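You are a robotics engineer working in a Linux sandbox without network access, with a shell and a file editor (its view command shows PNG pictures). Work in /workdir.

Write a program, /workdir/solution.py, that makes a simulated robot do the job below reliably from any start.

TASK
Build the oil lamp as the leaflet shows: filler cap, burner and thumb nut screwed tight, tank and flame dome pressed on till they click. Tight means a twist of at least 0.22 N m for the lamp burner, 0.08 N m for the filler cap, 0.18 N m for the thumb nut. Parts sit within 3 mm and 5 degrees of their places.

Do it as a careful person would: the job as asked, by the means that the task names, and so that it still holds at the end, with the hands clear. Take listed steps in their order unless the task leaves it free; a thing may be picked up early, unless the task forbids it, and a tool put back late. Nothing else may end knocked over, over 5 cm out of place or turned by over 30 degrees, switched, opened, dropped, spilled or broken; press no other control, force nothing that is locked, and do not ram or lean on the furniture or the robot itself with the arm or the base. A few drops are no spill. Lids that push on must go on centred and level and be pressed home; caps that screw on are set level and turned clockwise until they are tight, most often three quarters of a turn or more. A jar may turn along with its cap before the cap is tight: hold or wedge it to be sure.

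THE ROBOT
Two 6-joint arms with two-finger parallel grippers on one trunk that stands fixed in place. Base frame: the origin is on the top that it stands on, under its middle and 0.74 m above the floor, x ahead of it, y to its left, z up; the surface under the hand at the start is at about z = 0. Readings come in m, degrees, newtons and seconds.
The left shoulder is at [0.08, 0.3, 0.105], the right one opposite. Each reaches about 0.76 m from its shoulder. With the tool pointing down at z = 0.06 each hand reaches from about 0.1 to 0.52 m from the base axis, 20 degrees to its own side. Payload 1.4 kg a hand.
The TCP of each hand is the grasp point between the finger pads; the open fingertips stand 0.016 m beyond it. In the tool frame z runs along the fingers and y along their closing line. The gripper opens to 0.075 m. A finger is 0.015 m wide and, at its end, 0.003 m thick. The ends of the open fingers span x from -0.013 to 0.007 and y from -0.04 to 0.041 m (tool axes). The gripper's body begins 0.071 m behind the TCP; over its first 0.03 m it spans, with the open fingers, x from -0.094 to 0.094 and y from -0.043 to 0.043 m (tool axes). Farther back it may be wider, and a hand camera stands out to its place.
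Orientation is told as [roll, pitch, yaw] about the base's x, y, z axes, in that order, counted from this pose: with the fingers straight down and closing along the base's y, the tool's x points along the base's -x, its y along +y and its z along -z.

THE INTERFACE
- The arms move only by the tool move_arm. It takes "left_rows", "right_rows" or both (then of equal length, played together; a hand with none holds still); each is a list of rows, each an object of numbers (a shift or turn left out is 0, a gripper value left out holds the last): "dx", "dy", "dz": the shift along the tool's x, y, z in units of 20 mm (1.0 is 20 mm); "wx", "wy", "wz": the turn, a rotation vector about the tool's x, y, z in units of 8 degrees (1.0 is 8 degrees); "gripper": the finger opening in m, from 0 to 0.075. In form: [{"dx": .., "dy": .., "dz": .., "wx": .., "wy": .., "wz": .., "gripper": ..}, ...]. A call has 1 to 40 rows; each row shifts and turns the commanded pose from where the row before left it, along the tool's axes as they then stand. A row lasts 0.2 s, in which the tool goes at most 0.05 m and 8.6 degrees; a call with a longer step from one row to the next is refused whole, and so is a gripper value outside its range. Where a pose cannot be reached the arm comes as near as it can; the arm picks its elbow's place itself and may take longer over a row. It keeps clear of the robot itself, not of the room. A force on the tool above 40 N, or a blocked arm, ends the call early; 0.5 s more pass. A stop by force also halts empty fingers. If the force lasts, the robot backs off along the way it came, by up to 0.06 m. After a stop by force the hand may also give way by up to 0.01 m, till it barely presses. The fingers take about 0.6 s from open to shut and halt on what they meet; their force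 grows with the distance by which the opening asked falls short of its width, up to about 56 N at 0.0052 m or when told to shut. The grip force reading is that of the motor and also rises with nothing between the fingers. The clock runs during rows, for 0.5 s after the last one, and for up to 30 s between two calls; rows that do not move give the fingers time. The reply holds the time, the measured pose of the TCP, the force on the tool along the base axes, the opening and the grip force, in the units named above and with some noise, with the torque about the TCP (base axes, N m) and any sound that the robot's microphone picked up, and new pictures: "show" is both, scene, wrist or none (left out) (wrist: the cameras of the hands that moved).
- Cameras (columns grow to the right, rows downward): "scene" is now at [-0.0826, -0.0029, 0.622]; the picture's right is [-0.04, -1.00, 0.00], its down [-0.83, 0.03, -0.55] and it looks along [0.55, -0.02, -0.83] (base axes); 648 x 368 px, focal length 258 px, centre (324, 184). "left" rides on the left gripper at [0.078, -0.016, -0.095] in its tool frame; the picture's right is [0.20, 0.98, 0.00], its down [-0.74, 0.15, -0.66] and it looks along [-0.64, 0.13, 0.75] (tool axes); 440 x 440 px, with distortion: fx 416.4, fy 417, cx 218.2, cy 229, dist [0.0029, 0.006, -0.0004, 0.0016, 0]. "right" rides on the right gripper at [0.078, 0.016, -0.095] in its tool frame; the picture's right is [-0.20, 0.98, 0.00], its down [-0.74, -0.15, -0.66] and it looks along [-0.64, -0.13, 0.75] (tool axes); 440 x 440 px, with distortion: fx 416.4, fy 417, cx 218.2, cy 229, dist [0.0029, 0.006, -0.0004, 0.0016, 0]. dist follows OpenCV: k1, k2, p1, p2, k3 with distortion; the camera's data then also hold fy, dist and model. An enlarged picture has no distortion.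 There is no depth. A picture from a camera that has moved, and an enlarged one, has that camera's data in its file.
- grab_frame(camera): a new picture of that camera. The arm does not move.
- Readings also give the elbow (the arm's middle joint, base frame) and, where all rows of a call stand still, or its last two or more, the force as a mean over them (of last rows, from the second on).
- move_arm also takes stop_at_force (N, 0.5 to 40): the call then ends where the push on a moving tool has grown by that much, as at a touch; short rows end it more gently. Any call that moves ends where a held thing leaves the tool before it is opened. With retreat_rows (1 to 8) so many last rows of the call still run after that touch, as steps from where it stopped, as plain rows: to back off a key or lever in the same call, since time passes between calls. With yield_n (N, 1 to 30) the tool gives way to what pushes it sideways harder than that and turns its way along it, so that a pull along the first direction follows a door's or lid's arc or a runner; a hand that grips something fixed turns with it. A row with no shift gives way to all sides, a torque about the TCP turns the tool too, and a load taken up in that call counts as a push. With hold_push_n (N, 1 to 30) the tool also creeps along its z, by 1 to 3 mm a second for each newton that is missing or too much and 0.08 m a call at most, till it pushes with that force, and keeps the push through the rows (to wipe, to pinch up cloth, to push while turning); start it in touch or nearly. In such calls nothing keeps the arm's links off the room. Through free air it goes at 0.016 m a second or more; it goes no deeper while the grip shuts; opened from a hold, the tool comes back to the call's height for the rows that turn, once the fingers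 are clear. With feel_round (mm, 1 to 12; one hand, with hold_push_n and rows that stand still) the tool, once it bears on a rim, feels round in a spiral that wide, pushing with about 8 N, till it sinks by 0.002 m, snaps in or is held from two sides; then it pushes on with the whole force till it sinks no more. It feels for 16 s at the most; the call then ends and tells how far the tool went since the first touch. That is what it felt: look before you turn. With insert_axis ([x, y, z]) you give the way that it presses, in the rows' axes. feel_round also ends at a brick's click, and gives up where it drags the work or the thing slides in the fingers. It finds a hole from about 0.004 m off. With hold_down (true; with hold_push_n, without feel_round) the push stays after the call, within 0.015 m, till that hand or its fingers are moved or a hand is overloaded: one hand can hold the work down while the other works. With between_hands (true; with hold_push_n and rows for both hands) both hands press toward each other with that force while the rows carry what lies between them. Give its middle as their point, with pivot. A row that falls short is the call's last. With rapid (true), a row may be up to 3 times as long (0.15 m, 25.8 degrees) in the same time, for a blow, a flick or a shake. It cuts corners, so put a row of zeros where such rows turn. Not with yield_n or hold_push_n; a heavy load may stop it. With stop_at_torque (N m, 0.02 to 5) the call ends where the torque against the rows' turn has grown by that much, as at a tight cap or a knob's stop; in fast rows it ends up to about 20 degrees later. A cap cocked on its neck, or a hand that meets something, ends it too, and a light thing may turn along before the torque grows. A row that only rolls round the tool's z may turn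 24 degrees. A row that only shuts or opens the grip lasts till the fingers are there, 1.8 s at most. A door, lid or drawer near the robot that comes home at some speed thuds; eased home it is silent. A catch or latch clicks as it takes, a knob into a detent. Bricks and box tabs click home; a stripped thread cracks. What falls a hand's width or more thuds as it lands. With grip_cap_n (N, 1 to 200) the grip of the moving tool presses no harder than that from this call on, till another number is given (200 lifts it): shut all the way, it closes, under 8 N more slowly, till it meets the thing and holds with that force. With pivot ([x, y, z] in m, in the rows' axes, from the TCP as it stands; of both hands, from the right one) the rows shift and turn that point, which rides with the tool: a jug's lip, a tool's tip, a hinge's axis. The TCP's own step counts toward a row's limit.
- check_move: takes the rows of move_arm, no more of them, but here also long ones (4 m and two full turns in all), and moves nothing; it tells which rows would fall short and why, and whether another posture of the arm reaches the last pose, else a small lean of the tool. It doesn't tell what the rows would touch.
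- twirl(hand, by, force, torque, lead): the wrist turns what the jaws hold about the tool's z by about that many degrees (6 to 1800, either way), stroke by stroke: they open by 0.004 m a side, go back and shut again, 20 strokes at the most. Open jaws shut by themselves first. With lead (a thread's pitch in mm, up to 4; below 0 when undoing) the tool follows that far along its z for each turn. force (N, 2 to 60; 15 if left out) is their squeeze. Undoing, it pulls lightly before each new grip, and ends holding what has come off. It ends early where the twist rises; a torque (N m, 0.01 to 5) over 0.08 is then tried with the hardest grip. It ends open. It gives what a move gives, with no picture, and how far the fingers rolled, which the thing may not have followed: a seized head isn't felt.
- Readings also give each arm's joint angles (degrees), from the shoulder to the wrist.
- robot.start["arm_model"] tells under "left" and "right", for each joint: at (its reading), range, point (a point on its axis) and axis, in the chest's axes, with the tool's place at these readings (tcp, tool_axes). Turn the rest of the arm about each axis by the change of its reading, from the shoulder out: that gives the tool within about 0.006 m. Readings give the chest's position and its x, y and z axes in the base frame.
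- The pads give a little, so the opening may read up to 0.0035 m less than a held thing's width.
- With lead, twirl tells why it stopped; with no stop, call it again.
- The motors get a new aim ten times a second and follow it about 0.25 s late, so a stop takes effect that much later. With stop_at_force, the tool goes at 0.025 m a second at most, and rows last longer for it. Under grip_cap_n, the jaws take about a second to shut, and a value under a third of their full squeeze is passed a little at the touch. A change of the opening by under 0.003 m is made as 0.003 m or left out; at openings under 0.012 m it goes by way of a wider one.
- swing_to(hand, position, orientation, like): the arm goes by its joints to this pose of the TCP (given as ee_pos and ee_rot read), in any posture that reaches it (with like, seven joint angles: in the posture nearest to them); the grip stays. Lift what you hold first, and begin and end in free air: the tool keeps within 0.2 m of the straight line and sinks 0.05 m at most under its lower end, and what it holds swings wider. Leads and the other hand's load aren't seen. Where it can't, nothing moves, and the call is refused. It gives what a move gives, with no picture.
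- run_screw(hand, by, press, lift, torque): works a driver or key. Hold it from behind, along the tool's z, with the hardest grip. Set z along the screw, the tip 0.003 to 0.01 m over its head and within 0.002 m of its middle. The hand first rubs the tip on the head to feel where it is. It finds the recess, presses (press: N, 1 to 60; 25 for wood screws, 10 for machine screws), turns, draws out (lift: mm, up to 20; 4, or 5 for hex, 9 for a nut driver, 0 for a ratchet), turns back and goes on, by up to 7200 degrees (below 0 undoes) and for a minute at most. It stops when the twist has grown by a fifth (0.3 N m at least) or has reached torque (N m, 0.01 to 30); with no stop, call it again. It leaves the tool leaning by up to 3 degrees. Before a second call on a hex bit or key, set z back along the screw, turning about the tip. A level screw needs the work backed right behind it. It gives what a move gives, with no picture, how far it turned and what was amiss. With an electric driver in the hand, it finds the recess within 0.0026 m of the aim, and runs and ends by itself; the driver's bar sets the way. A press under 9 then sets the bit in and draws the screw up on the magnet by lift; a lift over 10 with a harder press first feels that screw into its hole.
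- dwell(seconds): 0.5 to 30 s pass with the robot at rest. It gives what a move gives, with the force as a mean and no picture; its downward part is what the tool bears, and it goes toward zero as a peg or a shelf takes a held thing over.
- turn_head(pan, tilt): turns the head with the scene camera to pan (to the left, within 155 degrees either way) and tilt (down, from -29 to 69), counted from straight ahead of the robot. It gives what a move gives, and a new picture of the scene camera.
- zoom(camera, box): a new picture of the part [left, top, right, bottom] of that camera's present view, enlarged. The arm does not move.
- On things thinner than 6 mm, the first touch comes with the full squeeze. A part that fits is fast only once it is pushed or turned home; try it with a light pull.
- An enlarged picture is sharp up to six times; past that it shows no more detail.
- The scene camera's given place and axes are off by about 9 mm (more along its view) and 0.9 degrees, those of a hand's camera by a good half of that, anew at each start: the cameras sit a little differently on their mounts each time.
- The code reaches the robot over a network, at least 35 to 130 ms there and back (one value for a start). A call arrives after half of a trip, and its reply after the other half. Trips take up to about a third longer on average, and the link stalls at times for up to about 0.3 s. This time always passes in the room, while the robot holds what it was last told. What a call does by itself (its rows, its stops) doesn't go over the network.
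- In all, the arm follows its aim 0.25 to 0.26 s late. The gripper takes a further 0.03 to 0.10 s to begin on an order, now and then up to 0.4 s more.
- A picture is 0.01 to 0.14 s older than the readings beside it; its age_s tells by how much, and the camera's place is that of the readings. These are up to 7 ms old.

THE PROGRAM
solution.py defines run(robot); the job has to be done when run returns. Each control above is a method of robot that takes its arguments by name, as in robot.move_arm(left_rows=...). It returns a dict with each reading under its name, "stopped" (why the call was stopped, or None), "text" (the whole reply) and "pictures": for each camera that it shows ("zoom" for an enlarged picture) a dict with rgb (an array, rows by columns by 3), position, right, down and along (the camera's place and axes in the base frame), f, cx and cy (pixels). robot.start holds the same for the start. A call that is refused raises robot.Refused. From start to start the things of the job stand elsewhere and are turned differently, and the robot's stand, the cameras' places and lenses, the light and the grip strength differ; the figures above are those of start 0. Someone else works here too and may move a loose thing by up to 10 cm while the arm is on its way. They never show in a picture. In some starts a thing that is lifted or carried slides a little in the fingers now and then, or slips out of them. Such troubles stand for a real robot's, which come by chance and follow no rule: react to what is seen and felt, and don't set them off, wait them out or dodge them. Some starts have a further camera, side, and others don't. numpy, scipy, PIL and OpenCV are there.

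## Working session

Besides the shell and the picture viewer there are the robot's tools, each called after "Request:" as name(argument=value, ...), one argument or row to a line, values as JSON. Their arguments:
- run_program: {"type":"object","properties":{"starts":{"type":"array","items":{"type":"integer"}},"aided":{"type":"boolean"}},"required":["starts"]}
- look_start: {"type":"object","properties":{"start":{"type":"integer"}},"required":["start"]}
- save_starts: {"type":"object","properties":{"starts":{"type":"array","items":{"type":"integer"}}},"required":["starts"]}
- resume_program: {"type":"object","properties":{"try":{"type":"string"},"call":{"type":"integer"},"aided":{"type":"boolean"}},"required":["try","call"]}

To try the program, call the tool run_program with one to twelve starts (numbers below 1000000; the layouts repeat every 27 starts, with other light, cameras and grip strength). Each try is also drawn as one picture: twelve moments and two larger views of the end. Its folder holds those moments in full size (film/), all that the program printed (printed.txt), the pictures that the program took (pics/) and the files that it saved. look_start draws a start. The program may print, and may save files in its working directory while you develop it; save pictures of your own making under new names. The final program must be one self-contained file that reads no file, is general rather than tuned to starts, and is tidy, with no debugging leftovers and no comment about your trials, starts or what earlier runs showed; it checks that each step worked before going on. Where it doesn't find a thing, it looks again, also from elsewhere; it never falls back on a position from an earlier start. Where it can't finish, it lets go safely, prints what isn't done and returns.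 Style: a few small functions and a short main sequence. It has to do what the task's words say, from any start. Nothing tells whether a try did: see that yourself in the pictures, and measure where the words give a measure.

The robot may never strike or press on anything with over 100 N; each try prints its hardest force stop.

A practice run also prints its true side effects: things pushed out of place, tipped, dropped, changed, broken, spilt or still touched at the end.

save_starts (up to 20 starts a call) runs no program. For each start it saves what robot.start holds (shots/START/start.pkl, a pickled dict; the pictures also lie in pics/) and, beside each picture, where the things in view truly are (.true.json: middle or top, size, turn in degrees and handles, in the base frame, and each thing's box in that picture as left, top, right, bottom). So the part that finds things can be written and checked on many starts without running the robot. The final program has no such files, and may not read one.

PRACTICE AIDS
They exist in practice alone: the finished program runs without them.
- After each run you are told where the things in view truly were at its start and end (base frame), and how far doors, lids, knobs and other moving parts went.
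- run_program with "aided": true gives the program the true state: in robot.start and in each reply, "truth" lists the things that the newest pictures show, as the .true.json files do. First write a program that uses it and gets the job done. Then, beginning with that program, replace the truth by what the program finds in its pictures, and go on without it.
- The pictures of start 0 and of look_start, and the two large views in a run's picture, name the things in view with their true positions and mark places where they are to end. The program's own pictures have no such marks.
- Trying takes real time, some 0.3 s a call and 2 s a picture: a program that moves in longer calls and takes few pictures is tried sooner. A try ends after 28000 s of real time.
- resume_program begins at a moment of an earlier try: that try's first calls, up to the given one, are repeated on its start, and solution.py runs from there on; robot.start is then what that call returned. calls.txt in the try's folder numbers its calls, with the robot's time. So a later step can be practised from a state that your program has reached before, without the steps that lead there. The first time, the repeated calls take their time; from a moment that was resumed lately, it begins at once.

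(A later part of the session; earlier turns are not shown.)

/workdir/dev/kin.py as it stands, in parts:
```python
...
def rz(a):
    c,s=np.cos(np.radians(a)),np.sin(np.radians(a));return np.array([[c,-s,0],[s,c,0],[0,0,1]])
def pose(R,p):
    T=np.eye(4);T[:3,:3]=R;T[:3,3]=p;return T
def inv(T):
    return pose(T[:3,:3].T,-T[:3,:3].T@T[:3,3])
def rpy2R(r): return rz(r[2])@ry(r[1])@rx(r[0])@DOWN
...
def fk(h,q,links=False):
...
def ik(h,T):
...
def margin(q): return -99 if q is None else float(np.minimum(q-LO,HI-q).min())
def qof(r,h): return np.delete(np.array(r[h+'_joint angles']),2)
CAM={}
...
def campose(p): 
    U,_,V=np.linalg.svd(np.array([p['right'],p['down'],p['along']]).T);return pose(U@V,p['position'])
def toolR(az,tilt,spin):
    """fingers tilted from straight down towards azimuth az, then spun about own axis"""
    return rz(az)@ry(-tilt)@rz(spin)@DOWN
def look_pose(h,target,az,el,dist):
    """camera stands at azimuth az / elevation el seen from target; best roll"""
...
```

```bash
cd /workdir/dev; cat > lib0.py <<'EOF'
from kin import *
import pickle
from PIL import Image
LOG=[]
def keep(r,tag,**kw):
    d={k:v for k,v in r.items() if k not in('text','arm_model')}
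    d['tag']=tag;d.update(kw);LOG.append(d)
    for k,p in r.get('pictures',{}).items():
        Image.fromarray(np.asarray(p['rgb']).astype(np.uint8)).save(f'{tag}_{k}.png')
def dump(): pickle.dump(LOG,open('log.pkl','wb'))
def meas(r,h): return pose(rpy2R(r[h+'_ee_rot']),r[h+'_ee_pos'])
def row(A,B,g=None):
    D=inv(A)@B;w=Ro.from_matrix(D[:3,:3]).as_rotvec(degrees=True)/8;d=D[:3,3]/0.02
    r=dict(zip(['dx','dy','dz','wx','wy','wz'],map(float,[*d,*w])))
    if g is not None: r['gripper']=g
    return r
def line(A,B,step=0.03,turn=6):
    w=Ro.from_matrix(A[:3,:3].T@B[:3,:3]).as_rotvec()
    n=int(max(1,np.ceil(np.linalg.norm(B[:3,3]-A[:3,3])/step),np.ceil(np.degrees(np.linalg.norm(w))/turn)))
    return [pose(A[:3,:3]@Ro.from_rotvec(w*i/n).as_matrix(),A[:3,3]+(B[:3,3]-A[:3,3])*i/n) for i in range(1,n+1)]
class Arm:
    def __init__(s,robot,h):
        s.robot=robot;s.h=h;s.r=robot.start;s.cmd=meas(s.r,h)
    def play(s,poses,g=None,**kw):
        for i in range(0,len(poses),40):
            rows=[]
            for T in poses[i:i+40]: rows.append(row(s.cmd,T,g));s.cmd=T
            s.r=s.robot.move_arm(**{s.h+'_rows':rows},**kw)
            if s.r['stopped']: print('STOP',s.r['stopped']);break
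        return s.r
    def lin(s,T,g=None,step=0.03,**kw): return s.play(line(s.cmd,T,step),g,**kw)
    def jnt(s,T,g=None,**kw):
        a=ik(s.h,s.cmd);b=ik(s.h,T)
        n=2
        while True:
            P=[fk(s.h,a+(b-a)*i/n) for i in range(n+1)]
            if all(len(line(x,y,0.04,8))==1 for x,y in zip(P,P[1:])): break
            n+=1
        return s.play(P[1:],g,**kw)
    def err(s):
        M=meas(s.r,s.h);return (M[:3,3]-s.cmd[:3,3])*1000,Ro.from_matrix(M[:3,:3]@s.cmd[:3,:3].T).as_rotvec(degrees=True)
def truth(r): return {t['name']:t for t in r['truth']}
EOF
cd /workdir; cat > solution.py <<'EOF'
import sys,time; sys.path.insert(0,'/workdir/dev')
from lib0 import *
def run(robot):
    t0=time.time()
    L=Arm(robot,'left');R=Arm(robot,'right');tr=truth(robot.start)
    for i in range(3):
        r=R.play([R.cmd]);print('still',R.err(),r['time'])
    print(r['text'])
    for d in [[0,0,.02],[0,0,-.02],[-.02,0,0],[.02,0,0],[0,.02,0],[0,-.02,0],[0,.002,0],[0,.002,0],[0,.002,0],[0,.002,0],[0,0,.002],[0,0,.002],[0,0,.002],[0,0,.002],[0,0,-.002],[0,0,-.002],[0,0,-.002],[0,0,-.002],[0,0,-.002]]:
        T=R.cmd.copy();T[:3,3]+=d;r=R.lin(T);print(d,R.err(),r['time'],r['right_wrist_force'],r['right_torque'])
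    print('wall',time.time()-t0)
    for A,y in((L,0.3),(R,-0.3)):
        A.jnt(pose(toolR(0,50,0),[0.40,y,0.28]));print(A.err())
    keep(robot.grab_frame(camera='scene'),'up')
    print('wall',time.time()-t0)
    r=R.jnt(pose(toolR(60,60,0),[0.3,-0.02,0.3]));print(R.err())
    keep(robot.grab_frame(camera='scene'),'g1')
    keep(robot.zoom(camera='scene',box=[200,20,560,230]),'g1z')
    r=R.jnt(pose(toolR(60,60,90),[0.3,-0.02,0.3]));print(R.err())
    keep(robot.zoom(camera='scene',box=[200,20,560,230]),'g2z')
    r=R.jnt(pose(toolR(60,60,-90),[0.3,-0.02,0.3]),g=0.02);print(R.err())
    keep(robot.zoom(camera='scene',box=[200,20,560,230]),'g3z')
    R.jnt(pose(toolR(0,50,0),[0.40,-0.3,0.28]),g=0.075)
    print('wall',time.time()-t0)
    # leaflet close-ups
    for i,(y,z) in enumerate([(-0.30,0.03),(-0.15,0.04),(-0.03,0.11),(-0.15,0.11),(-0.28,0.11),(-0.03,0.18),(-0.15,0.18),(-0.28,0.18)]):
        m,T,roll=look_pose('right',[0.56+0.27*z,y,z],200 if y>-0.2 else 180,35,0.24)
        print(i,m,roll,T[:3,3])
        r=R.jnt(T);keep(robot.zoom(camera='right',box=[80,90,360,370]),f'leaf{i}')
    print('wall',time.time()-t0)
    dump()
EOF
```

```text
(no output)
```

Request:
run_program(
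  starts=[0],
  aided=true,
)

```text
start 0: the program ran to its end; ended at 69 s after 49 calls; force stops 0; side effects: none; picture: runs/003_start0/film.png
truly, at the start (base frame, m): lamp stand middle [0.389, -0.005, 0.106], turned -11.0 degrees; cork washer middle [0.405, 0.225, 0.02], turned -90.0 degrees; lamp wick middle [0.405, 0.295, 0.06], turned -90.0 degrees; chimney collar middle [0.193, 0.055, 0.01], turned -116.0 degrees; glass chimney middle [0.216, -0.06, 0.08], turned 164.0 degrees; tin reflector middle [0.374, 0.407, 0.023], turned 147.0 degrees; oil tank middle [0.27, 0.184, 0.033], turned 6.0 degrees; lamp burner middle [0.249, -0.242, 0.022], turned -96.0 degrees; flame dome middle [0.455, -0.312, 0.02], turned -34.0 degrees; filler cap middle [0.434, -0.158, 0.008], turned 110.0 degrees; thumb nut middle [0.094, -0.18, 0.007], turned -178.0 degrees; leaflet middle [0.609, -0.151, 0.133], turned -90.0 degrees
truly, at the end (base frame, m): lamp stand middle [0.389, -0.005, 0.106], turned -11.0 degrees; cork washer middle [0.405, 0.225, 0.02], turned -90.0 degrees; lamp wick middle [0.405, 0.295, 0.06], turned -90.0 degrees; chimney collar middle [0.193, 0.055, 0.01], turned -116.0 degrees; glass chimney middle [0.216, -0.06, 0.08], turned 164.0 degrees; tin reflector middle [0.374, 0.407, 0.023], turned 147.0 degrees; oil tank middle [0.27, 0.184, 0.033], turned 6.0 degrees; lamp burner middle [0.249, -0.242, 0.022], turned -96.0 degrees; flame dome middle [0.455, -0.312, 0.02], turned -34.0 degrees; filler cap middle [0.434, -0.158, 0.008], turned 110.0 degrees; thumb nut middle [0.094, -0.18, 0.007], turned -178.0 degrees; leaflet middle [0.609, -0.151, 0.133], turned -90.0 degrees
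 0.02]
[0, -0.02, 0] (array([ 1.8,  1.5, -0.3]), array([ 0.0937, -0.4015, -0.7988])) 7.6 [0.9, -1.0, 0.5] [0.07, -0.02, 0.01]
[0, 0.002, 0] (array([ 1.7,  0. , -0.3]), array([ 0.0954, -0.4011, -0.2988])) 8.4 [1.4, 0.7, 0.8] [0.0, -0.02, -0.04]
[0, 0.002, 0] (array([ 1.8, -0.3, -0.7]), array([ 0.0961, -0.4009, -0.0988])) 9.3 [0.8, -1.3, 0.5] [-0.02, -0.03, -0.02]
[0, 0.002, 0] (array([ 1.6, -0.9, -0.5]), array([ 0.0968, -0.4008,  0.1012])) 10.1 [0.5, -0.8, 0.9] [0.01, -0.03, 0.01]
[0, 0.002, 0] (array([ 1.6, -1.1, -0.3]), array([ 0.0979, -0.4005,  0.4012])) 10.9 [1.8, -0.4, -0.2] [-0.02, -0.04, 0.01]
[0, 0, 0.002] (array([ 1.9, -0.6, -0.4]), array([ 0.0979, -0.4005,  0.4012])) 11.8 [-2.4, -0.4, -1.5] [-0.02, -0.02, 0.02]
[0, 0, 0.002] (array([ 1.7, -0.9, -0.3]), array([ 0.0974, -0.5005,  0.4013])) 12.6 [-3.2, 0.3, -0.8] [0.02, -0.02, 0.01]
[0, 0, 0.002] (array([ 1.9, -0.7,  0.2]), array([ 0.0974, -0.5005,  0.4013])) 13.4 [-2.3, -0.2, -0.9] [-0.01, -0.03, 0.02]
[0, 0, 0.002] (array([ 1. , -0.8, -0.2]), array([ 0.0984, -0.3005,  0.4011])) 14.3 [-2.2, -0.2, -1.7] [0.0, -0.03, 0.07]
[0, 0, -0.002] (array([ 0. , -0.4,  0.7]), array([ 0.0995, -0.1005,  0.401 ])) 15.1 [1.2, 0.0, 0.8] [-0.01, -0.04, 0.03]
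[0, 0, -0.002] (array([-1.4, -0.8,  0.5]), array([0.1021, 0.3995, 0.4005])) 15.9 [0.3, -0.1, 1.0] [0.0, 0.01, 0.04]
[0, 0, -0.002] (array([-1.8, -0.5,  0.5]), array([0.1026, 0.4995, 0.4004])) 16.8 [0.7, -0.9, 0.4] [0.02, 0.01, 0.02]
[0, 0, -0.002] (array([-1.3, -0.7,  1. ]), array([0.1021, 0.3995, 0.4005])) 17.6 [0.6, 0.7, 0.6] [-0.02, 0.04, 0.0]
[0, 0, -0.002] (array([-1.3, -0.1,  1. ]), array([0.1021, 0.3995, 0.4005])) 18.4 [-0.3, -0.3, 0.2] [-0.02, 0.04, 0.03]
wall 20.702044010162354
(array([-4. , -1.1, -3.9]), array([-0.5301,  1.4972, -0.0061]))
(array([-4. ,  0.9, -2.4]), array([ 0.7981,  1.593 , -0.0915]))
wall 25.059876441955566
(array([ 2.3, -3.3, -1.2]), array([-0.4843,  0.9414, -1.0517]))
(array([-0.7, -1. , -4.7]), array([ 0.1816,  2.0945, -0.585 ]))
(array([ 2.3, -0.3, -0.3]), array([-0.7998, -2.1932,  0.208 ]))
wall 38.59153938293457
0 45.42436052082385 120 [ 0.4723 -0.3019  0.0955]
1 47.35285439007262 120 [ 0.4814 -0.1846  0.1055]
2 43.09561024898544 250 [ 0.4992 -0.0605  0.176 ]
3 42.517640290836766 110 [ 0.5006 -0.1847  0.1758]
4 39.459817637604644 250 [ 0.4943 -0.2778  0.176 ]
5 39.45058663432582 270 [ 0.5185 -0.0603  0.2467]
6 39.06275303276274 100 [ 0.5197 -0.1848  0.2461]
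7 35.63070280811972 260 [ 0.5134 -0.2777  0.2464]
wall 67.79776787757874
```

```bash
cd /workdir; cat > dev/tile.py <<'EOF'
import sys,glob
from PIL import Image,ImageDraw
def tile(files,cols=3,out='/tmp/o.png',scale=1.0,rot=0):
    ims=[Image.open(f).convert('RGB').rotate(rot) for f in files]
    if scale!=1: ims=[m.resize((int(m.width*scale),int(m.height*scale)),Image.LANCZOS) for m in ims]
    w=max(m.width for m in ims);h=max(m.height for m in ims)
    W=Image.new('RGB',(w*min(cols,len(ims)),h*((len(ims)+cols-1)//cols)))
    for i,m in enumerate(ims):
        ImageDraw.Draw(m).text((2,2),files[i].split('/')[-1][:-4],fill=(255,255,0));W.paste(m,((i%cols)*w,(i//cols)*h))
    W.save(out)
if __name__=='__main__':
    a=sys.argv[1:];kw={}
    while a[0][0]=='-':
        k=a.pop(0);v=a.pop(0)
        kw[{'-c':'cols','-o':'out','-s':'scale','-r':'rot'}[k]]=v if k=='-o' else float(v) if k=='-s' else int(v)
    tile(a,**kw)
EOF
head -45 runs/003_start0/printed.txt; cd runs/003_start0; python3 ../../dev/tile.py -c 2 up_scene.png g1z_zoom.png g2z_zoom.png g3z_zoom.png;  python3 ../../dev/tile.py -c 4 -o /tmp/o2.png leaf?_zoom.png
```

```text
still (array([0. , 0.2, 0. ]), array([ 0.1   , -0.0009,  0.0009])) 0.8
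still (array([0. , 0.2, 0. ]), array([ 0.1   , -0.0009,  0.0009])) 1.8
still (array([0.1, 0.2, 0. ]), array([ 0.1   , -0.0009,  0.0009])) 2.6
time: 2.6
left_ee_pos: [0.3993, 0.2958, 0.1304]
left_ee_rot: [-0.6, -0.4, 0.4]
left_wrist_force: [0.3, 1.0, 0.5]
left_mean force: [0.21, 0.09, 0.26]
left_torque: [0.01, -0.03, -0.02]
left_finger_gap: 0.075
left_grasp_force: 0.1
left_joint angles: [0.3, 24.8, 0.0, 73.0, 81.8, 89.4, 0.8]
left_elbow: [0.1908, 0.2988, 0.3449]
right_ee_pos: [0.3999, -0.2964, 0.1305]
right_ee_rot: [0.6, -0.5, -0.5]
right_wrist_force: [-0.6, 0.5, 0.2]
right_mean force: [0.05, -0.14, -0.26]
right_torque: [0.02, 0.0, -0.02]
right_finger_gap: 0.075
right_grasp_force: 0.0
right_joint angles: [0.2, 24.8, 0.0, 72.9, 81.8, 89.5, 0.8]
right_elbow: [0.1911, -0.2992, 0.3448]
right joints allow a turn about the tool's z of: [120.0, -120.0]
chest position: [-0.0, -0.0001, 0.1052]
chest axes: [[1.0, 0.0, 0.0], [0.0, 1.0, 0.0], [0.0, 0.0, 1.0]]
head pan, tilt: [-2.1, 56.6]
[0, 0, 0.02] (array([ 3. ,  0.5, -0.8]), array([ 0.0904, -1.1008,  0.0018])) 3.5 [-1.8, 0.6, -0.5] [-0.03, -0.02, 0.02]
[0, 0, -0.02] (array([-3.7, -0.5,  0.3]), array([ 0.0106,  1.0999, -0.1   ])) 4.3 [0.9, 0.5, 0.9] [-0.01, 0.03, 0.0]
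[-0.02, 0, 0] (array([-2. , -0.4, -1.3]), array([ 0.0096,  1.    , -0.1   ])) 5.1 [1.9, 0.4, 0.9] [0.01, -0.02, -0.01]
[0.02, 0, 0] (array([ 2. ,  0.1, -1.1]), array([ 0.093 , -0.8008,  0.0016])) 6.0 [-1.6, 0.5, -0.9] [0.02, -0.03, 0.01]
[0, 0.02, 0] (array([ 1.6, -0.2, -0.4]), array([ 0.0991, -0.5002,  0.8013])) 6.8 [-2.6, -0.4, -1.4] [-0.07, -0.04, 0.02]
[0, -0.02, 0] (array([ 1.8,  1.5, -0.3]), array([ 0.0937, -0.4015, -0.7988])) 7.6 [0.9, -1.0, 0.5] [0.07, -0.02, 0.01]
[0, 0.002, 0] (array([ 1.7,  0. , -0.3]), array([ 0.0954, -0.4011, -0.2988])) 8.4 [1.4, 0.7, 0.8] [0.0, -0.02, -0.04]
[0, 0.002, 0] (array([ 1.8, -0.3, -0.7]), array([ 0.0961, -0.4009, -0.0988])) 9.3 [0.8, -1.3, 0.5] [-0.02, -0.03, -0.02]
[0, 0.002, 0] (array([ 1.6, -0.9, -0.5]), array([ 0.0968, -0.4008,  0.1012])) 10.1 [0.5, -0.8, 0.9] [0.01, -0.03, 0.01]
[0, 0.002, 0] (array([ 1.6, -1.1, -0.3]), array([ 0.0979, -0.4005,  0.4012])) 10.9 [1.8, -0.4, -0.2] [-0.02, -0.04, 0.01]
[0, 0, 0.002] (array([ 1.9, -0.6, -0.4]), array([ 0.0979, -0.4005,  0.4012])) 11.8 [-2.4, -0.4, -1.5] [-0.02, -0.02, 0.02]
[0, 0, 0.002] (array([ 1.7, -0.9, -0.3]), array([ 0.0974, -0.5005,  0.4013])) 12.6 [-3.2, 0.3, -0.8] [0.02, -0.02, 0.01]
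[0, 0, 0.002] (array([ 1.9, -0.7,  0.2]), array([ 0.0974, -0.5005,  0.4013])) 13.4 [-2.3, -0.2, -0.9] [-0.01, -0.03, 0.02]
[0, 0, 0.002] (array([ 1. , -0.8, -0.2]), array([ 0.0984, -0.3005,  0.4011])) 14.3 [-2.2, -0.2, -1.7] [0.0, -0.03, 0.07]
[0, 0, -0.002] (array([ 0. , -0.4,  0.7]), array([ 0.0995, -0.1005,  0.401 ])) 15.1 [1.2, 0.0, 0.8] [-0.01, -0.04, 0.03]
[0, 0, -0.002] (array([-1.4, -0.8,  0.5]), array([0.1021, 0.3995, 0.4005])) 15.9 [0.3, -0.1, 1.0] [0.0, 0.01, 0.04]
[0, 0, -0.002] (array([-1.8, -0.5,  0.5]), array([0.1026, 0.4995, 0.4004])) 16.8 [0.7, -0.9, 0.4] [0.02, 0.01, 0.02]
[0, 0, -0.002] (array([-1.3, -0.7,  1. ]), array([0.1021, 0.3995, 0.4005])) 17.6 [0.6, 0.7, 0.6] [-0.02, 0.04, 0.0]
[0, 0, -0.002] (array([-1.3, -0.1,  1. ]), array([0.1021, 0.3995, 0.4005])) 18.4 [-0.3, -0.3, 0.2] [-0.02, 0.04, 0.03]
```

View /tmp/o.png

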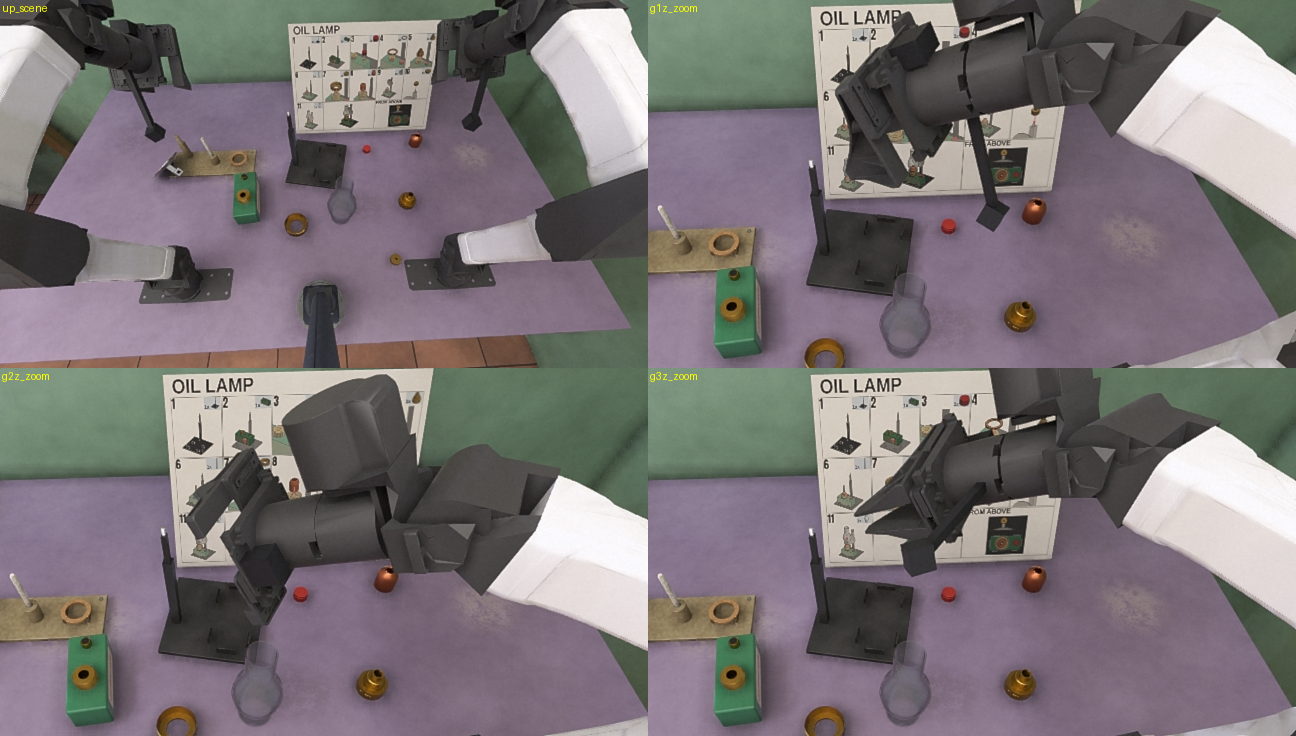

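View /tmp/o2.png

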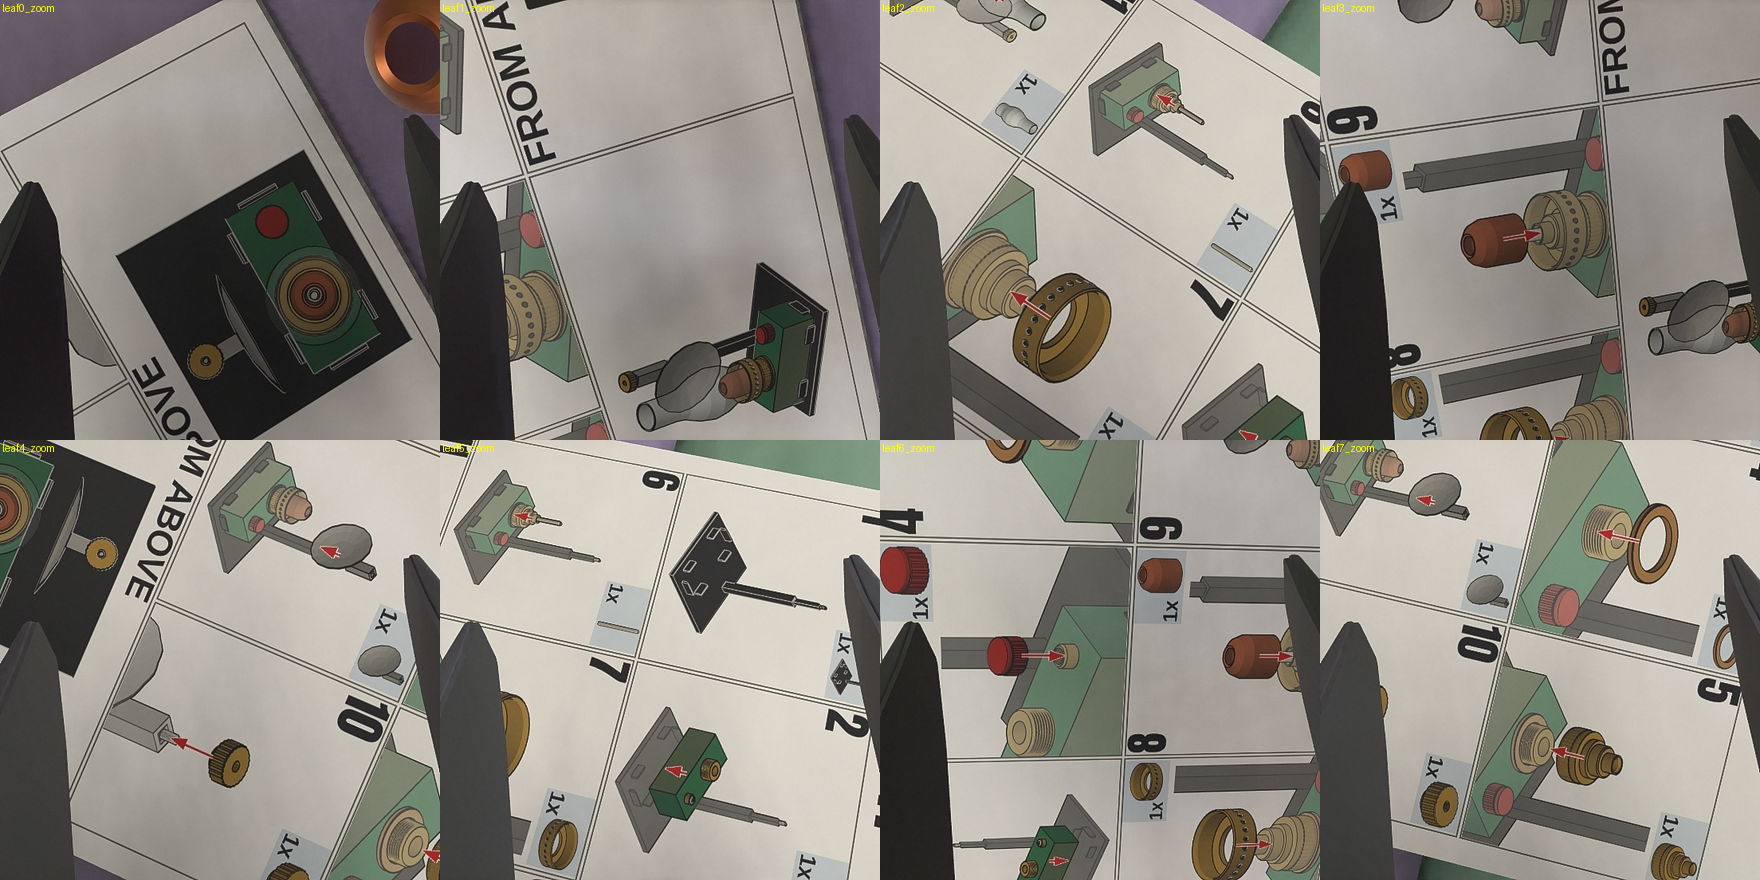

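```bash
cd /workdir/dev; cat >> lib0.py <<'EOF'
def seg(a,b,r,n): return [[*(np.array(a)+(np.array(b)-np.array(a))*t),r] for t in np.linspace(0,1,n)]
def spheres(h,q):
    T,sh,el,wr,w=fk(h,q,True)
    S=[]
    for y in(-.04,.04): S+=seg([0,y,.008],[-.03,y,-.07],.015,5)
    S+=[[x,y,-.09,.03] for x in(-.07,-.02) for y in(-.025,.025)]+seg([-.044,0,-.1],[-.044,0,-.17],.04,3)+seg([-.02,0,-.14],[.078,.016*SG[h],-.095],.02,5)
    S=np.array(S);S[:,:3]=S[:,:3]@T[:3,:3].T+T[:3,3]
    return np.vstack([S,seg(w,wr,.06,2),seg(wr,el,.05,5)])
def clearance(h,q,tr,skip=()):
    S=spheres(h,q);c=(S[:,2]-S[:,3]).min()
    obs=[]
    for n,t in tr.items():
        if n in skip: continue
        p=np.array(t['centre']);top=t['foot_top_z'][1]
        if n=='lamp stand':
            obs.append((p,.115,.025));obs.append((p+rz(t['yaw'])@[0,.06,0],.025,.215))
        elif n=='leaflet':
            L=(S[:,:3]-p*[1,1,0])@rz(t['yaw']+90)
            d=np.maximum.reduce([(-0.095+0.52*L[:,2]-L[:,0])*0.88,abs(L[:,1])-.21,L[:,2]-.27])-S[:,3];c=min(c,d.min())
        else: obs.append((p,np.hypot(*t['size'][:2])/2 if n in('oil tank','tin reflector') else t['size'][0]/2,top))
        if n=='lamp wick': obs.append((p+rz(t['yaw'])@[-.08,0,0],.02,.11))
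    obs.append((np.array([-.03,0,0]),.08,.7))
    for p,r,top in obs:
        a=np.linalg.norm(S[:,:2]-p[:2],axis=1)-r;b=S[:,2]-top
        d=np.where((a>0)&(b>0),np.hypot(a,b),np.maximum(a,b))-S[:,3];c=min(c,d.min())
    return c
def pathok(h,a,b,tr,m=.012): return all(clearance(h,a+(b-a)*t,tr)>m for t in np.linspace(0.05,1,20))
def goto(A,T,tr,m=.012,**kw):
    a=ik(A.h,A.cmd);b=ik(A.h,T)
    if pathok(A.h,a,b,tr,m): return A.jnt(T,**kw)
    rng=np.random.default_rng(0)
    for i in range(300):
        v=(a+b)/2+rng.normal(size=6)*[15,20,20,20,15,20]*(1+i/100)
        if margin(v)>2 and pathok(A.h,a,v,tr,m) and pathok(A.h,v,b,tr,m) and ik(A.h,fk(A.h,v)) is not None and np.allclose(ik(A.h,fk(A.h,v)),v,atol=.1):
            A.jnt(fk(A.h,v));return A.jnt(T,**kw)
    return None
EOF
cd /workdir; cat > solution.py <<'EOF'
import sys,time; sys.path.insert(0,'/workdir/dev')
from lib0 import *
def run(robot):
    t0=time.time()
    L=Arm(robot,'left');R=Arm(robot,'right');tr=truth(robot.start)
    keep(robot.start,'start')
    for A,y in((L,0.3),(R,-0.3)):
        A.lin(pose(toolR(0,10,0),[0.36,y,0.17]))
        A.jnt(pose(toolR(30*np.sign(y),50,0),[0.33,y*1.5,0.28]))
    sc=robot.grab_frame(camera='scene');keep(sc,'up')
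    lf=tr['leaflet'];Rl=rz(lf['yaw']+90);c=np.array(lf['centre'])*[1,1,0]
    pts=np.array([c+Rl@[-.095+.52*z,y,z] for y in np.linspace(-.19,.19,9) for z in np.linspace(.02,.25,6)])
    p=sc['pictures']['scene'];C=campose(p);X=(pts-C[:3,3])@C[:3,:3];uv=X[:,:2]/X[:,2:]*p['f']+[p['cx'],p['cy']]
    lo=np.maximum(uv.min(0)-15,0);hi=uv.max(0)+15
    keep(robot.zoom(camera='scene',box=[int(v) for v in(*lo,*hi)]),'leaf')
    mid=(lo+hi)/2
    keep(robot.zoom(camera='scene',box=[int(v) for v in(*lo,hi[0],mid[1]+10)]),'leafa')
    keep(robot.zoom(camera='scene',box=[int(v) for v in(lo[0],mid[1]-10,*hi)]),'leafb')
    rng=np.random.default_rng(1)
    for A in (R,L):
        h=A.h;home=A.cmd;n=0
        for it in range(20000):
            pos=rng.uniform([.2,-.45,.04],[.5,.3,.3])
            az=np.degrees(np.arctan2(pos[1]+.3*SG[h],pos[0]-.06))
            T=pose(toolR(az+rng.uniform(-70,70),max(0,rng.uniform(-20,80)),0)@rz(rng.uniform(-100,100)),pos)
            q=ik(h,T)
            if margin(q)<4: continue
            C=T@CAM[h];X=(pts-C[:3,3])@C[:3,:3];uv=X[:,:2]/X[:,2:]
            if ((abs(uv[:,0])<.4)&(abs(uv[:,1])<.5)&(X[:,2]>0)&(X[:,2]<.36)).sum()<10: continue
            if (C[:3,3]-pts.mean(0))@Rl@[-.88,0,.46]<.14: continue
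            if clearance(h,q,tr)<.025: continue
            r=goto(A,T,tr,m=.02,show='wrist')
            if r is None: continue
            keep(r,f'{h}{n:02d}',cmd=A.cmd,hand=h);n+=1
            if r['stopped']: break
            if n%4==0:
                for k in range(2):
                    T=fk(h,q+rng.normal(size=6)*1.5*[.4,.3,.3,1,1,1]);r=A.lin(T,show='wrist');keep(r,f'{h}{n:02d}_{k}',cmd=A.cmd,hand=h)
            if n>=(32 if h=='right' else 20): break
        goto(A,home,tr)
    print('wall',time.time()-t0)
    dump()
EOF
```

```text
(no output)
```

Request:
run_program(
  starts=[0,7,4],
  aided=true,
)

```text
start 0: the program ran to its end; ended at 208 s after 98 calls; force stops 0; side effects: none; picture: runs/004_start0/film.png
truly, at the start (base frame, m): lamp stand middle [0.389, -0.005, 0.106], turned -11.0 degrees; cork washer middle [0.405, 0.225, 0.02], turned -90.0 degrees; lamp wick middle [0.405, 0.295, 0.06], turned -90.0 degrees; chimney collar middle [0.193, 0.055, 0.01], turned -116.0 degrees; glass chimney middle [0.216, -0.06, 0.08], turned 164.0 degrees; tin reflector middle [0.374, 0.407, 0.023], turned 147.0 degrees; oil tank middle [0.27, 0.184, 0.033], turned 6.0 degrees; lamp burner middle [0.249, -0.242, 0.022], turned -96.0 degrees; flame dome middle [0.455, -0.312, 0.02], turned -34.0 degrees; filler cap middle [0.434, -0.158, 0.008], turned 110.0 degrees; thumb nut middle [0.094, -0.18, 0.007], turned -178.0 degrees; leaflet middle [0.609, -0.151, 0.133], turned -90.0 degrees
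truly, at the end (base frame, m): lamp stand middle [0.389, -0.005, 0.106], turned -11.0 degrees; cork washer middle [0.405, 0.225, 0.02], turned -90.0 degrees; lamp wick middle [0.405, 0.295, 0.06], turned -90.0 degrees; chimney collar middle [0.193, 0.055, 0.01], turned -116.0 degrees; glass chimney middle [0.216, -0.06, 0.08], turned 164.0 degrees; tin reflector middle [0.374, 0.407, 0.023], turned 147.0 degrees; oil tank middle [0.27, 0.184, 0.033], turned 6.0 degrees; lamp burner middle [0.249, -0.242, 0.022], turned -96.0 degrees; flame dome middle [0.455, -0.312, 0.02], turned -34.0 degrees; filler cap middle [0.434, -0.158, 0.008], turned 110.0 degrees; thumb nut middle [0.094, -0.18, 0.007], turned -178.0 degrees; leaflet middle [0.609, -0.151, 0.133], turned -90.0 degrees
wall 189.6228747367859

start 7: the program ran to its end; ended at 230 s after 102 calls; force stops 0; side effects: none; picture: runs/004_start7/film.png
truly, at the start (base frame, m): lamp stand middle [0.366, 0.074, 0.106], turned 170.0 degrees; cork washer middle [0.355, 0.275, 0.02], turned -90.0 degrees; lamp wick middle [0.355, 0.345, 0.06], turned -90.0 degrees; chimney collar middle [0.215, 0.218, 0.01], turned -74.0 degrees; glass chimney middle [0.099, -0.121, 0.08], turned -25.0 degrees; tin reflector middle [0.268, 0.476, 0.016], turned -54.0 degrees; oil tank middle [0.486, 0.259, 0.033], turned 169.0 degrees; lamp burner middle [0.343, -0.069, 0.022], turned -53.0 degrees; flame dome middle [0.423, -0.163, 0.02], turned 17.0 degrees; filler cap middle [0.381, -0.217, 0.008], turned 90.0 degrees; thumb nut middle [0.114, -0.227, 0.007], turned -85.0 degrees; leaflet middle [0.603, -0.075, 0.133], turned -88.0 degrees
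truly, at the end (base frame, m): lamp stand middle [0.366, 0.074, 0.106], turned 170.0 degrees; cork washer middle [0.355, 0.275, 0.02], turned -90.0 degrees; lamp wick middle [0.355, 0.345, 0.06], turned -90.0 degrees; chimney collar middle [0.215, 0.218, 0.01], turned -74.0 degrees; glass chimney middle [0.099, -0.121, 0.08], turned -25.0 degrees; tin reflector middle [0.268, 0.476, 0.016], turned -54.0 degrees; oil tank middle [0.486, 0.259, 0.033], turned 169.0 degrees; lamp burner middle [0.343, -0.069, 0.022], turned -53.0 degrees; flame dome middle [0.423, -0.163, 0.02], turned 17.0 degrees; filler cap middle [0.381, -0.217, 0.008], turned 90.0 degrees; thumb nut middle [0.114, -0.227, 0.007], turned -85.0 degrees
wall 210.02750372886658

start 4: the program ran to its end; ended at 202 s after 94 calls; force stops 0; side effects: none; picture: runs/004_start4/film.png
truly, at the start (base frame, m): lamp stand middle [0.396, 0.047, 0.106], turned 74.0 degrees; cork washer middle [0.405, 0.225, 0.02], turned -90.0 degrees; lamp wick middle [0.405, 0.295, 0.06], turned -90.0 degrees; chimney collar middle [0.391, -0.125, 0.01], turned -35.0 degrees; glass chimney middle [0.274, -0.416, 0.08], turned -50.0 degrees; tin reflector middle [0.471, 0.29, 0.016], turned 153.0 degrees; oil tank middle [0.198, 0.207, 0.033], turned 8.0 degrees; lamp burner middle [0.262, -0.198, 0.022], turned 63.0 degrees; flame dome middle [0.435, -0.292, 0.02], turned -20.0 degrees; filler cap middle [0.317, -0.127, 0.008], turned 173.0 degrees; thumb nut middle [0.2, -0.107, 0.007], turned 82.0 degrees; leaflet middle [0.625, -0.097, 0.133], turned -87.0 degrees
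truly, at the end (base frame, m): lamp stand middle [0.396, 0.047, 0.106], turned 74.0 degrees; cork washer middle [0.405, 0.225, 0.02], turned -90.0 degrees; lamp wick middle [0.405, 0.295, 0.06], turned -90.0 degrees; chimney collar middle [0.391, -0.125, 0.01], turned -35.0 degrees; glass chimney middle [0.274, -0.416, 0.08], turned -50.0 degrees; tin reflector middle [0.471, 0.29, 0.016], turned 153.0 degrees; oil tank middle [0.198, 0.207, 0.033], turned 8.0 degrees; lamp burner middle [0.262, -0.198, 0.022], turned 63.0 degrees; flame dome middle [0.435, -0.292, 0.02], turned -20.0 degrees; filler cap middle [0.317, -0.127, 0.008], turned 173.0 degrees; thumb nut middle [0.2, -0.107, 0.007], turned 82.0 degrees
wall 187.26554226875305
```

```bash
ls /workdir/runs
```

```text
001_start0
003_start0
004_start0
004_start4
004_start7
```

```bash
cd /workdir/dev; cat > cal1.py <<'EOF'
from kin import *
import pickle,cv2,sys
from scipy.optimize import least_squares
from scipy.ndimage import map_coordinates
def K(p): return np.array([[p['f'],0,p['cx']],[0,p.get('fy',p['f']),p['cy']],[0,0,1]])
log=pickle.load(open('../runs/004_start0/log.pkl','rb'));D={d['tag']:d for d in log}
p=D['leaf']['pictures']['zoom'];im=p['rgb']
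hsv=cv2.cvtColor(im,cv2.COLOR_RGB2HSV)
m=((im[...,0].astype(int)-im[...,2]>3)&(im[...,0].astype(int)>=im[...,1])&(im[...,0]>110)).astype(np.uint8)
cs,_=cv2.findContours(m,cv2.RETR_EXTERNAL,cv2.CHAIN_APPROX_NONE);c=max(cs,key=cv2.contourArea)
q=cv2.approxPolyDP(cv2.convexHull(c),8,True)[:,0].astype(float);print(q)
c=c[:,0].astype(float);ls=[]
for a,b in zip(q,np.roll(q,-1,0)):
    n=np.array([b[1]-a[1],a[0]-b[0]]);n/=np.linalg.norm(n);s=c[abs((c-a)@n)<2.5]+0.5*n*np.sign((a-q.mean(0))@n)
    l=cv2.fitLine(s.astype(np.float32),cv2.DIST_HUBER,0,.01,.01).ravel();ls.append(np.cross([l[2],l[3],1],[l[2]+l[0],l[3]+l[1],1]))
q=np.array([(lambda v:v[:2]/v[2])(np.cross(ls[i-1],ls[i])) for i in range(4)])+0.5
o=np.argsort(q[:,1]);top=q[o[:2]][np.argsort(q[o[:2],0])];bot=q[o[2:]][np.argsort(q[o[2:],0])];q=np.vstack([top,bot]);print(q)
for H in [.28,.285,.29,.295,.297,.3,.305,.31]:
    X=np.array([[0,0,0],[.42,0,0],[0,H,0],[.42,H,0]]);ok,r,t=cv2.solvePnP(X,q,K(p),None)
    e=cv2.projectPoints(X,r,t,K(p),None)[0][:,0]-q
    T=campose(p)@pose(cv2.Rodrigues(r)[0],t.ravel());print(H,np.abs(e).max(),(X@T[:3,:3].T+T[:3,3]).ravel())
Hm=cv2.getPerspectiveTransform((q-.5).astype(np.float32),np.float32([[0,0],[840,0],[0,594],[840,594]])-.5)
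cv2.imwrite('/tmp/ref.png',cv2.warpPerspective(im,Hm,(840,594),flags=cv2.INTER_CUBIC)[...,::-1])
EOF
python3 cal1.py
```

```text
[[546.   0.]
 [496. 319.]
 [117. 333.]
 [ 94.  12.]]
[[ 93.2117  11.9659]
 [547.7007   0.0642]
 [116.9485 334.9131]
 [497.5492 320.6864]]
0.28 9.496751168775177 [ 0.6084  0.0631  0.305   0.6546 -0.3535  0.2791  0.4672  0.0625  0.0632  0.5134 -0.3541  0.0372]
0.285 7.111615470094307 [ 0.6226  0.0642  0.2982  0.6575 -0.3539  0.2794  0.4791  0.0633  0.052   0.514  -0.3548  0.0332]
0.29 4.723723233606961 [ 0.6359  0.0651  0.2919  0.6601 -0.3541  0.2799  0.4903  0.0638  0.0411  0.5145 -0.3553  0.0291]
0.295 2.3906863814899566 [ 0.6478  0.0657  0.2863  0.6624 -0.354   0.2806  0.5006  0.0641  0.0307  0.5152 -0.3556  0.025 ]
0.297 1.5916215543447576 [ 0.6521  0.0659  0.2844  0.6632 -0.354   0.2809  0.5045  0.0641  0.0267  0.5156 -0.3557  0.0232]
0.3 0.4370882525744264 [ 0.6581  0.0661  0.2817  0.6644 -0.3539  0.2814  0.5101  0.064   0.0208  0.5164 -0.3559  0.0204]
0.305 1.8623671197815383 [ 0.6666  0.0662  0.278   0.6661 -0.3537  0.2822  0.5187  0.0637  0.0112  0.5183 -0.3563  0.0154]
0.31 3.680334800628998 [ 0.6732  0.0663  0.2751  0.6675 -0.3536  0.2831  0.5269  0.0631  0.0019  0.5211 -0.3568  0.0098]
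```

View /tmp/ref.png

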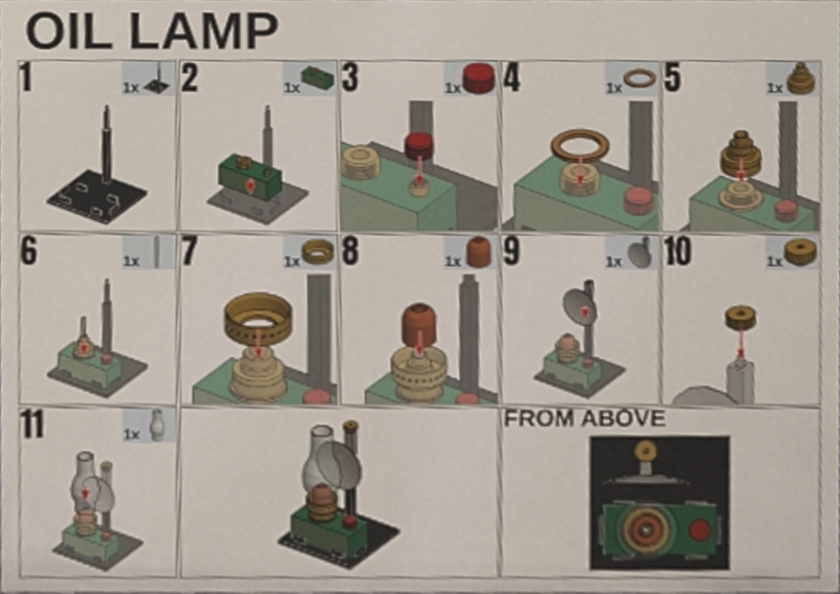

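```bash
cd /workdir/dev; cat > cal2.py <<'EOF'
from kin import *
import pickle,cv2,sys
from scipy.optimize import least_squares
def K(p): return np.array([[p['f'],0,p['cx']-.5],[0,p.get('fy',p['f']),p['cy']-.5],[0,0,1]])
ref=cv2.imread('/tmp/ref.png',0);cv2.imwrite('ref.png',ref);sift=cv2.SIFT_create(contrastThreshold=.02)
S=np.array([.42/840,.3/594])
def grid(): return np.stack(np.meshgrid((np.arange(840)+.5)*S[0],(np.arange(594)+.5)*S[1]),-1)
G=np.dstack([grid(),np.zeros((594,840))]).reshape(-1,3)
kr,dr=sift.detectAndCompute(ref,None)
def rect(p,T):
    X=G@T[:3,:3].T+T[:3,3];X[:,2]=np.maximum(X[:,2],1e-3);x=X[:,:2]/X[:,2:];d=p.get('dist',np.zeros(5));r2=(x**2).sum(1,keepdims=True)
    u=x*(1+d[0]*r2+d[1]*r2**2)+np.c_[2*d[2]*x[:,0]*x[:,1]+d[3]*(r2[:,0]+2*x[:,0]**2),d[2]*(r2[:,0]+2*x[:,1]**2)+2*d[3]*x[:,0]*x[:,1]]
    k=K(p);uv=(u*[k[0,0],k[1,1]]+k[:2,2]).reshape(594,840,2).astype(np.float32)
    return cv2.remap(cv2.cvtColor(p['rgb'],cv2.COLOR_RGB2GRAY),uv,None,cv2.INTER_CUBIC)
out={}
for run in sys.argv[1:]:
    log=pickle.load(open(f'../runs/{run}/log.pkl','rb'));lf={t['name']:t for t in log[0]['truth']}['leaflet']
    Rl=rz(lf['yaw']+90);c=np.array(lf['centre'])*[1,1,0]
    W=pose(Rl@np.array([[0,-1,0],[-.5,0,-.866],[.866,0,-.5]]).T,c+Rl@[.054,.21,.264])
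    res=[]
    for d in log:
        if 'hand' not in d: continue
        h=d['hand'];p=d['pictures'][h];T=inv(campose(p))@W;ok=True
        for it in range(3):
            im=rect(p,T)
            if it==0:
                k,de=sift.detectAndCompute(im,None)
                ms=[a for a,b in cv2.BFMatcher().knnMatch(de,dr,k=2) if a.distance<.85*b.distance]
                a=np.array([k[m.queryIdx].pt for m in ms]);b=np.array([kr[m.trainIdx].pt for m in ms]);g=np.linalg.norm(a-b,axis=1)<110;a=a[g];b=b[g]
            else:
                imb=cv2.GaussianBlur(im,(0,0),.9);a=[];b=[]
                for x,y in cv2.goodFeaturesToTrack(ref,500,.02,10)[:,0].astype(int):
                    if min(x,y,839-x,593-y)<17 or im[y-16:y+17,x-16:x+17].min()==0: continue
                    m=cv2.matchTemplate(imb[y-16:y+17,x-16:x+17],ref[y-11:y+12,x-11:x+12],cv2.TM_CCOEFF_NORMED);j,i=np.unravel_index(m.argmax(),m.shape)
                    if m.max()<.9 or min(i,j)==0 or max(i,j)==10: continue
                    f=lambda l,c,r:.5*(l-r)/(l-2*c+r)
                    a.append([x+i-5+f(*m[j,i-1:i+2]),y+j-5+f(*m[j-1:j+2,i])]);b.append([x,y])
                a=np.array(a);b=np.array(b)
            if len(a)<10: ok=False;break
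            Xa=np.c_[(a+.5)*S,np.zeros(len(a))]@T[:3,:3].T+T[:3,3];x=Xa[:,:2]/Xa[:,2:];Xb=np.c_[(b+.5)*S,np.zeros(len(b))]
            o,r,t,inl=cv2.solvePnPRansac(Xb,x*416,np.diag([416.,416,1]),None,cv2.Rodrigues(T[:3,:3])[0],T[:3,3].copy().reshape(3,1),True,500,2.5 if it==0 else 1.2)
            if not o or len(inl)<10: ok=False;break
            T=pose(cv2.Rodrigues(r)[0],t.ravel());inl=inl[:,0]
        if not ok or len(inl)<25: continue
        C=W@inv(T);tool=C@inv(CAM[h]);rd=campose(p)@inv(CAM[h])
        res.append(dict(tag=d['tag'],hand=h,C=C,read=rd,q=qof(d,h),cmd=d['cmd'],X=Xb[inl]@W[:3,:3].T+W[:3,3],x=x[inl],pos=np.array(d[h+'_ee_pos']),force=d[h+'_wrist_force']))
    out[run]=res
pickle.dump(out,open('cal.pkl','wb'))
for r in out[sys.argv[1]][:24]:
    h=r['hand'];tool=r['C']@inv(CAM[h])
    print(r['tag'],len(r['x']),r['q'].round(),((tool[:3,3]-r['read'][:3,3])*1e3).round(1),Ro.from_matrix(tool[:3,:3]@r['read'][:3,:3].T).as_rotvec(degrees=True).round(2),(ik(h,tool)-ik(h,r['read'])).round(2))
print({k:len(v) for k,v in out.items()})
EOF
time python3 cal2.py 004_start0 004_start7 004_start4
```

```text
right00 159 [ 37.  21.  75.  71. 143.  81.] [-1.  -0.9 -5.5] [-1.85  3.22  2.24] [-0.31  0.89 -0.55  0.31 -1.03 -3.85]
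right01 82 [-3. -0. 93. 30. 70. 15.] [-0.5  0.8 -9.8] [-2.05  1.21  0.36] [ 0.78  0.59  0.23  0.82  1.51 -1.6 ]
right02 264 [ -9.   5.  99.  63.  47. -55.] [ 3.8  2.2 -5.7] [-1.74 -0.24  0.28] [ 1.3   0.29  0.49 -1.82  1.88  0.81]
right03 83 [ 28.  27.  65.  78.  83. -27.] [ 2.6 -0.2 -6. ] [ 0.07 -0.07  3.51] [-0.14  0.34  0.87 -0.84 -0.7  -3.62]
right04_0 75 [ 28.  27.  65.  79.  85. -26.] [ 1.7 -0.  -6.3] [-1.4   0.11  2.47] [ 0.47  0.91  0.13 -0.11  0.86 -2.17]
right04_1 81 [ 29.  27.  64.  79.  86. -26.] [ 1.7 -1.8 -6. ] [-1.25  0.36  2.09] [ 0.13  0.82  0.21 -0.    0.61 -2.08]
right04 214 [ 37.  19.  59.  72. 103.  -6.] [ -0.4  -2.4 -10.1] [-3.01  1.42  3.  ] [ 0.1   0.86  0.78  0.55 -0.04 -3.38]
right05 110 [ 26.  25.  76.  69. 111. -14.] [-0.3  2.8 -0.4] [-0.82  1.18  1.8 ] [ 0.55  0.92 -1.15  1.15  0.01 -1.36]
right06 216 [ -2. -13. 106.  31.  69. -33.] [ -1.1  -0.7 -11.4] [-2.74  2.35 -0.69] [ 1.45  1.08 -0.22  1.78  3.38 -1.08]
right07 80 [-26.   9. 106.  38.  58. -44.] [ 1.8  4.5 -3.8] [-1.6   0.25  1.25] [ 1.34  0.04  0.55 -0.66  1.42 -0.75]
right08_0 75 [-27.   9. 106.  37.  59. -45.] [ 0.2  6.8 -6.3] [-0.74  0.8   1.87] [ 1.24  0.45  0.49  0.06  0.62 -1.19]
right08_1 79 [-27.   9. 106.  37.  58. -46.] [-0.6  2.3 -7.2] [-1.38  1.1   0.99] [ 0.94  0.51  0.46 -0.08  1.5  -0.99]
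right08 152 [-12.  19.  75.  68.  69. -32.] [ 6.3  0.1 -5.6] [-1.07 -1.92  3.11] [ 0.34 -0.04  1.5  -2.45 -0.31 -3.04]
right09 91 [ 17.  -8. 137.  -8. 106.  98.] [  0.7   3.5 -12.6] [-3.99  1.59  1.98] [ 0.62  1.99 -0.67  0.31  0.58 -3.74]
right10 176 [-4. 12. 95. 40. 52. 40.] [ 2.7  3.8 -8. ] [-1.78 -0.82  0.08] [ 1.16  0.01  1.23 -2.15  2.03 -0.05]
right11 117 [ 34.  23.  82.  57. 115.   1.] [ 0.1 -0.1 -3.8] [-1.53  1.52  1.67] [ 0.13  1.32 -1.04  1.1  -0.07 -1.76]
right12_0 131 [ 33.  23.  82.  58. 115.   1.] [ 0.3  0.9 -2.7] [-2.13  1.23  2.09] [ 0.52  1.37 -1.15  1.09  0.62 -2.03]
right12_1 133 [ 34.  22.  81.  58. 115.   1.] [ 0.9 -4.4 -5.5] [-2.6   1.72  1.54] [-0.15  1.58 -0.87  1.24  0.63 -2.17]
right12 252 [ 27. -10. 108.  50.  99. -39.] [ 1.7 -0.6 -5.1] [-2.31  0.87 -0.03] [ 0.69  1.66 -0.5   0.62  1.8  -0.26]
right13 131 [-20.   8. 105.  50.  60. -42.] [-1.2  1.9 -5.9] [-2.25  0.7   1.8 ] [ 1.33  0.23  0.51 -0.18  2.12 -1.29]
right14 153 [ -2.   8. 128.  -4.  50.   9.] [ 3.   1.2 -6. ] [-2.11 -0.58  1.28] [ 0.72  1.21 -0.98  0.73  1.01 -2.49]
right15 301 [ 35.  -6. 112.  40. 126. -30.] [ 3.6  2.3 -6. ] [-1.    1.22  1.05] [-0.11  1.42 -0.22 -0.38 -0.54 -1.28]
right16_0 314 [ 35.  -6. 111.  40. 128. -32.] [ 0.5 -2.4 -3.7] [-2.89  1.67  0.78] [ 0.03  1.24 -0.31  0.96  0.77 -1.81]
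right16_1 315 [ 35.  -7. 112.  41. 127. -32.] [ 2.9 -1.9 -1.9] [-2.99  1.09  0.96] [-0.    1.32 -0.43  0.34  1.   -2.28]
{'004_start0': 78, '004_start7': 76, '004_start4': 78}
real	1m34.894s
user	2m34.186s
sys	0m3.664s
```

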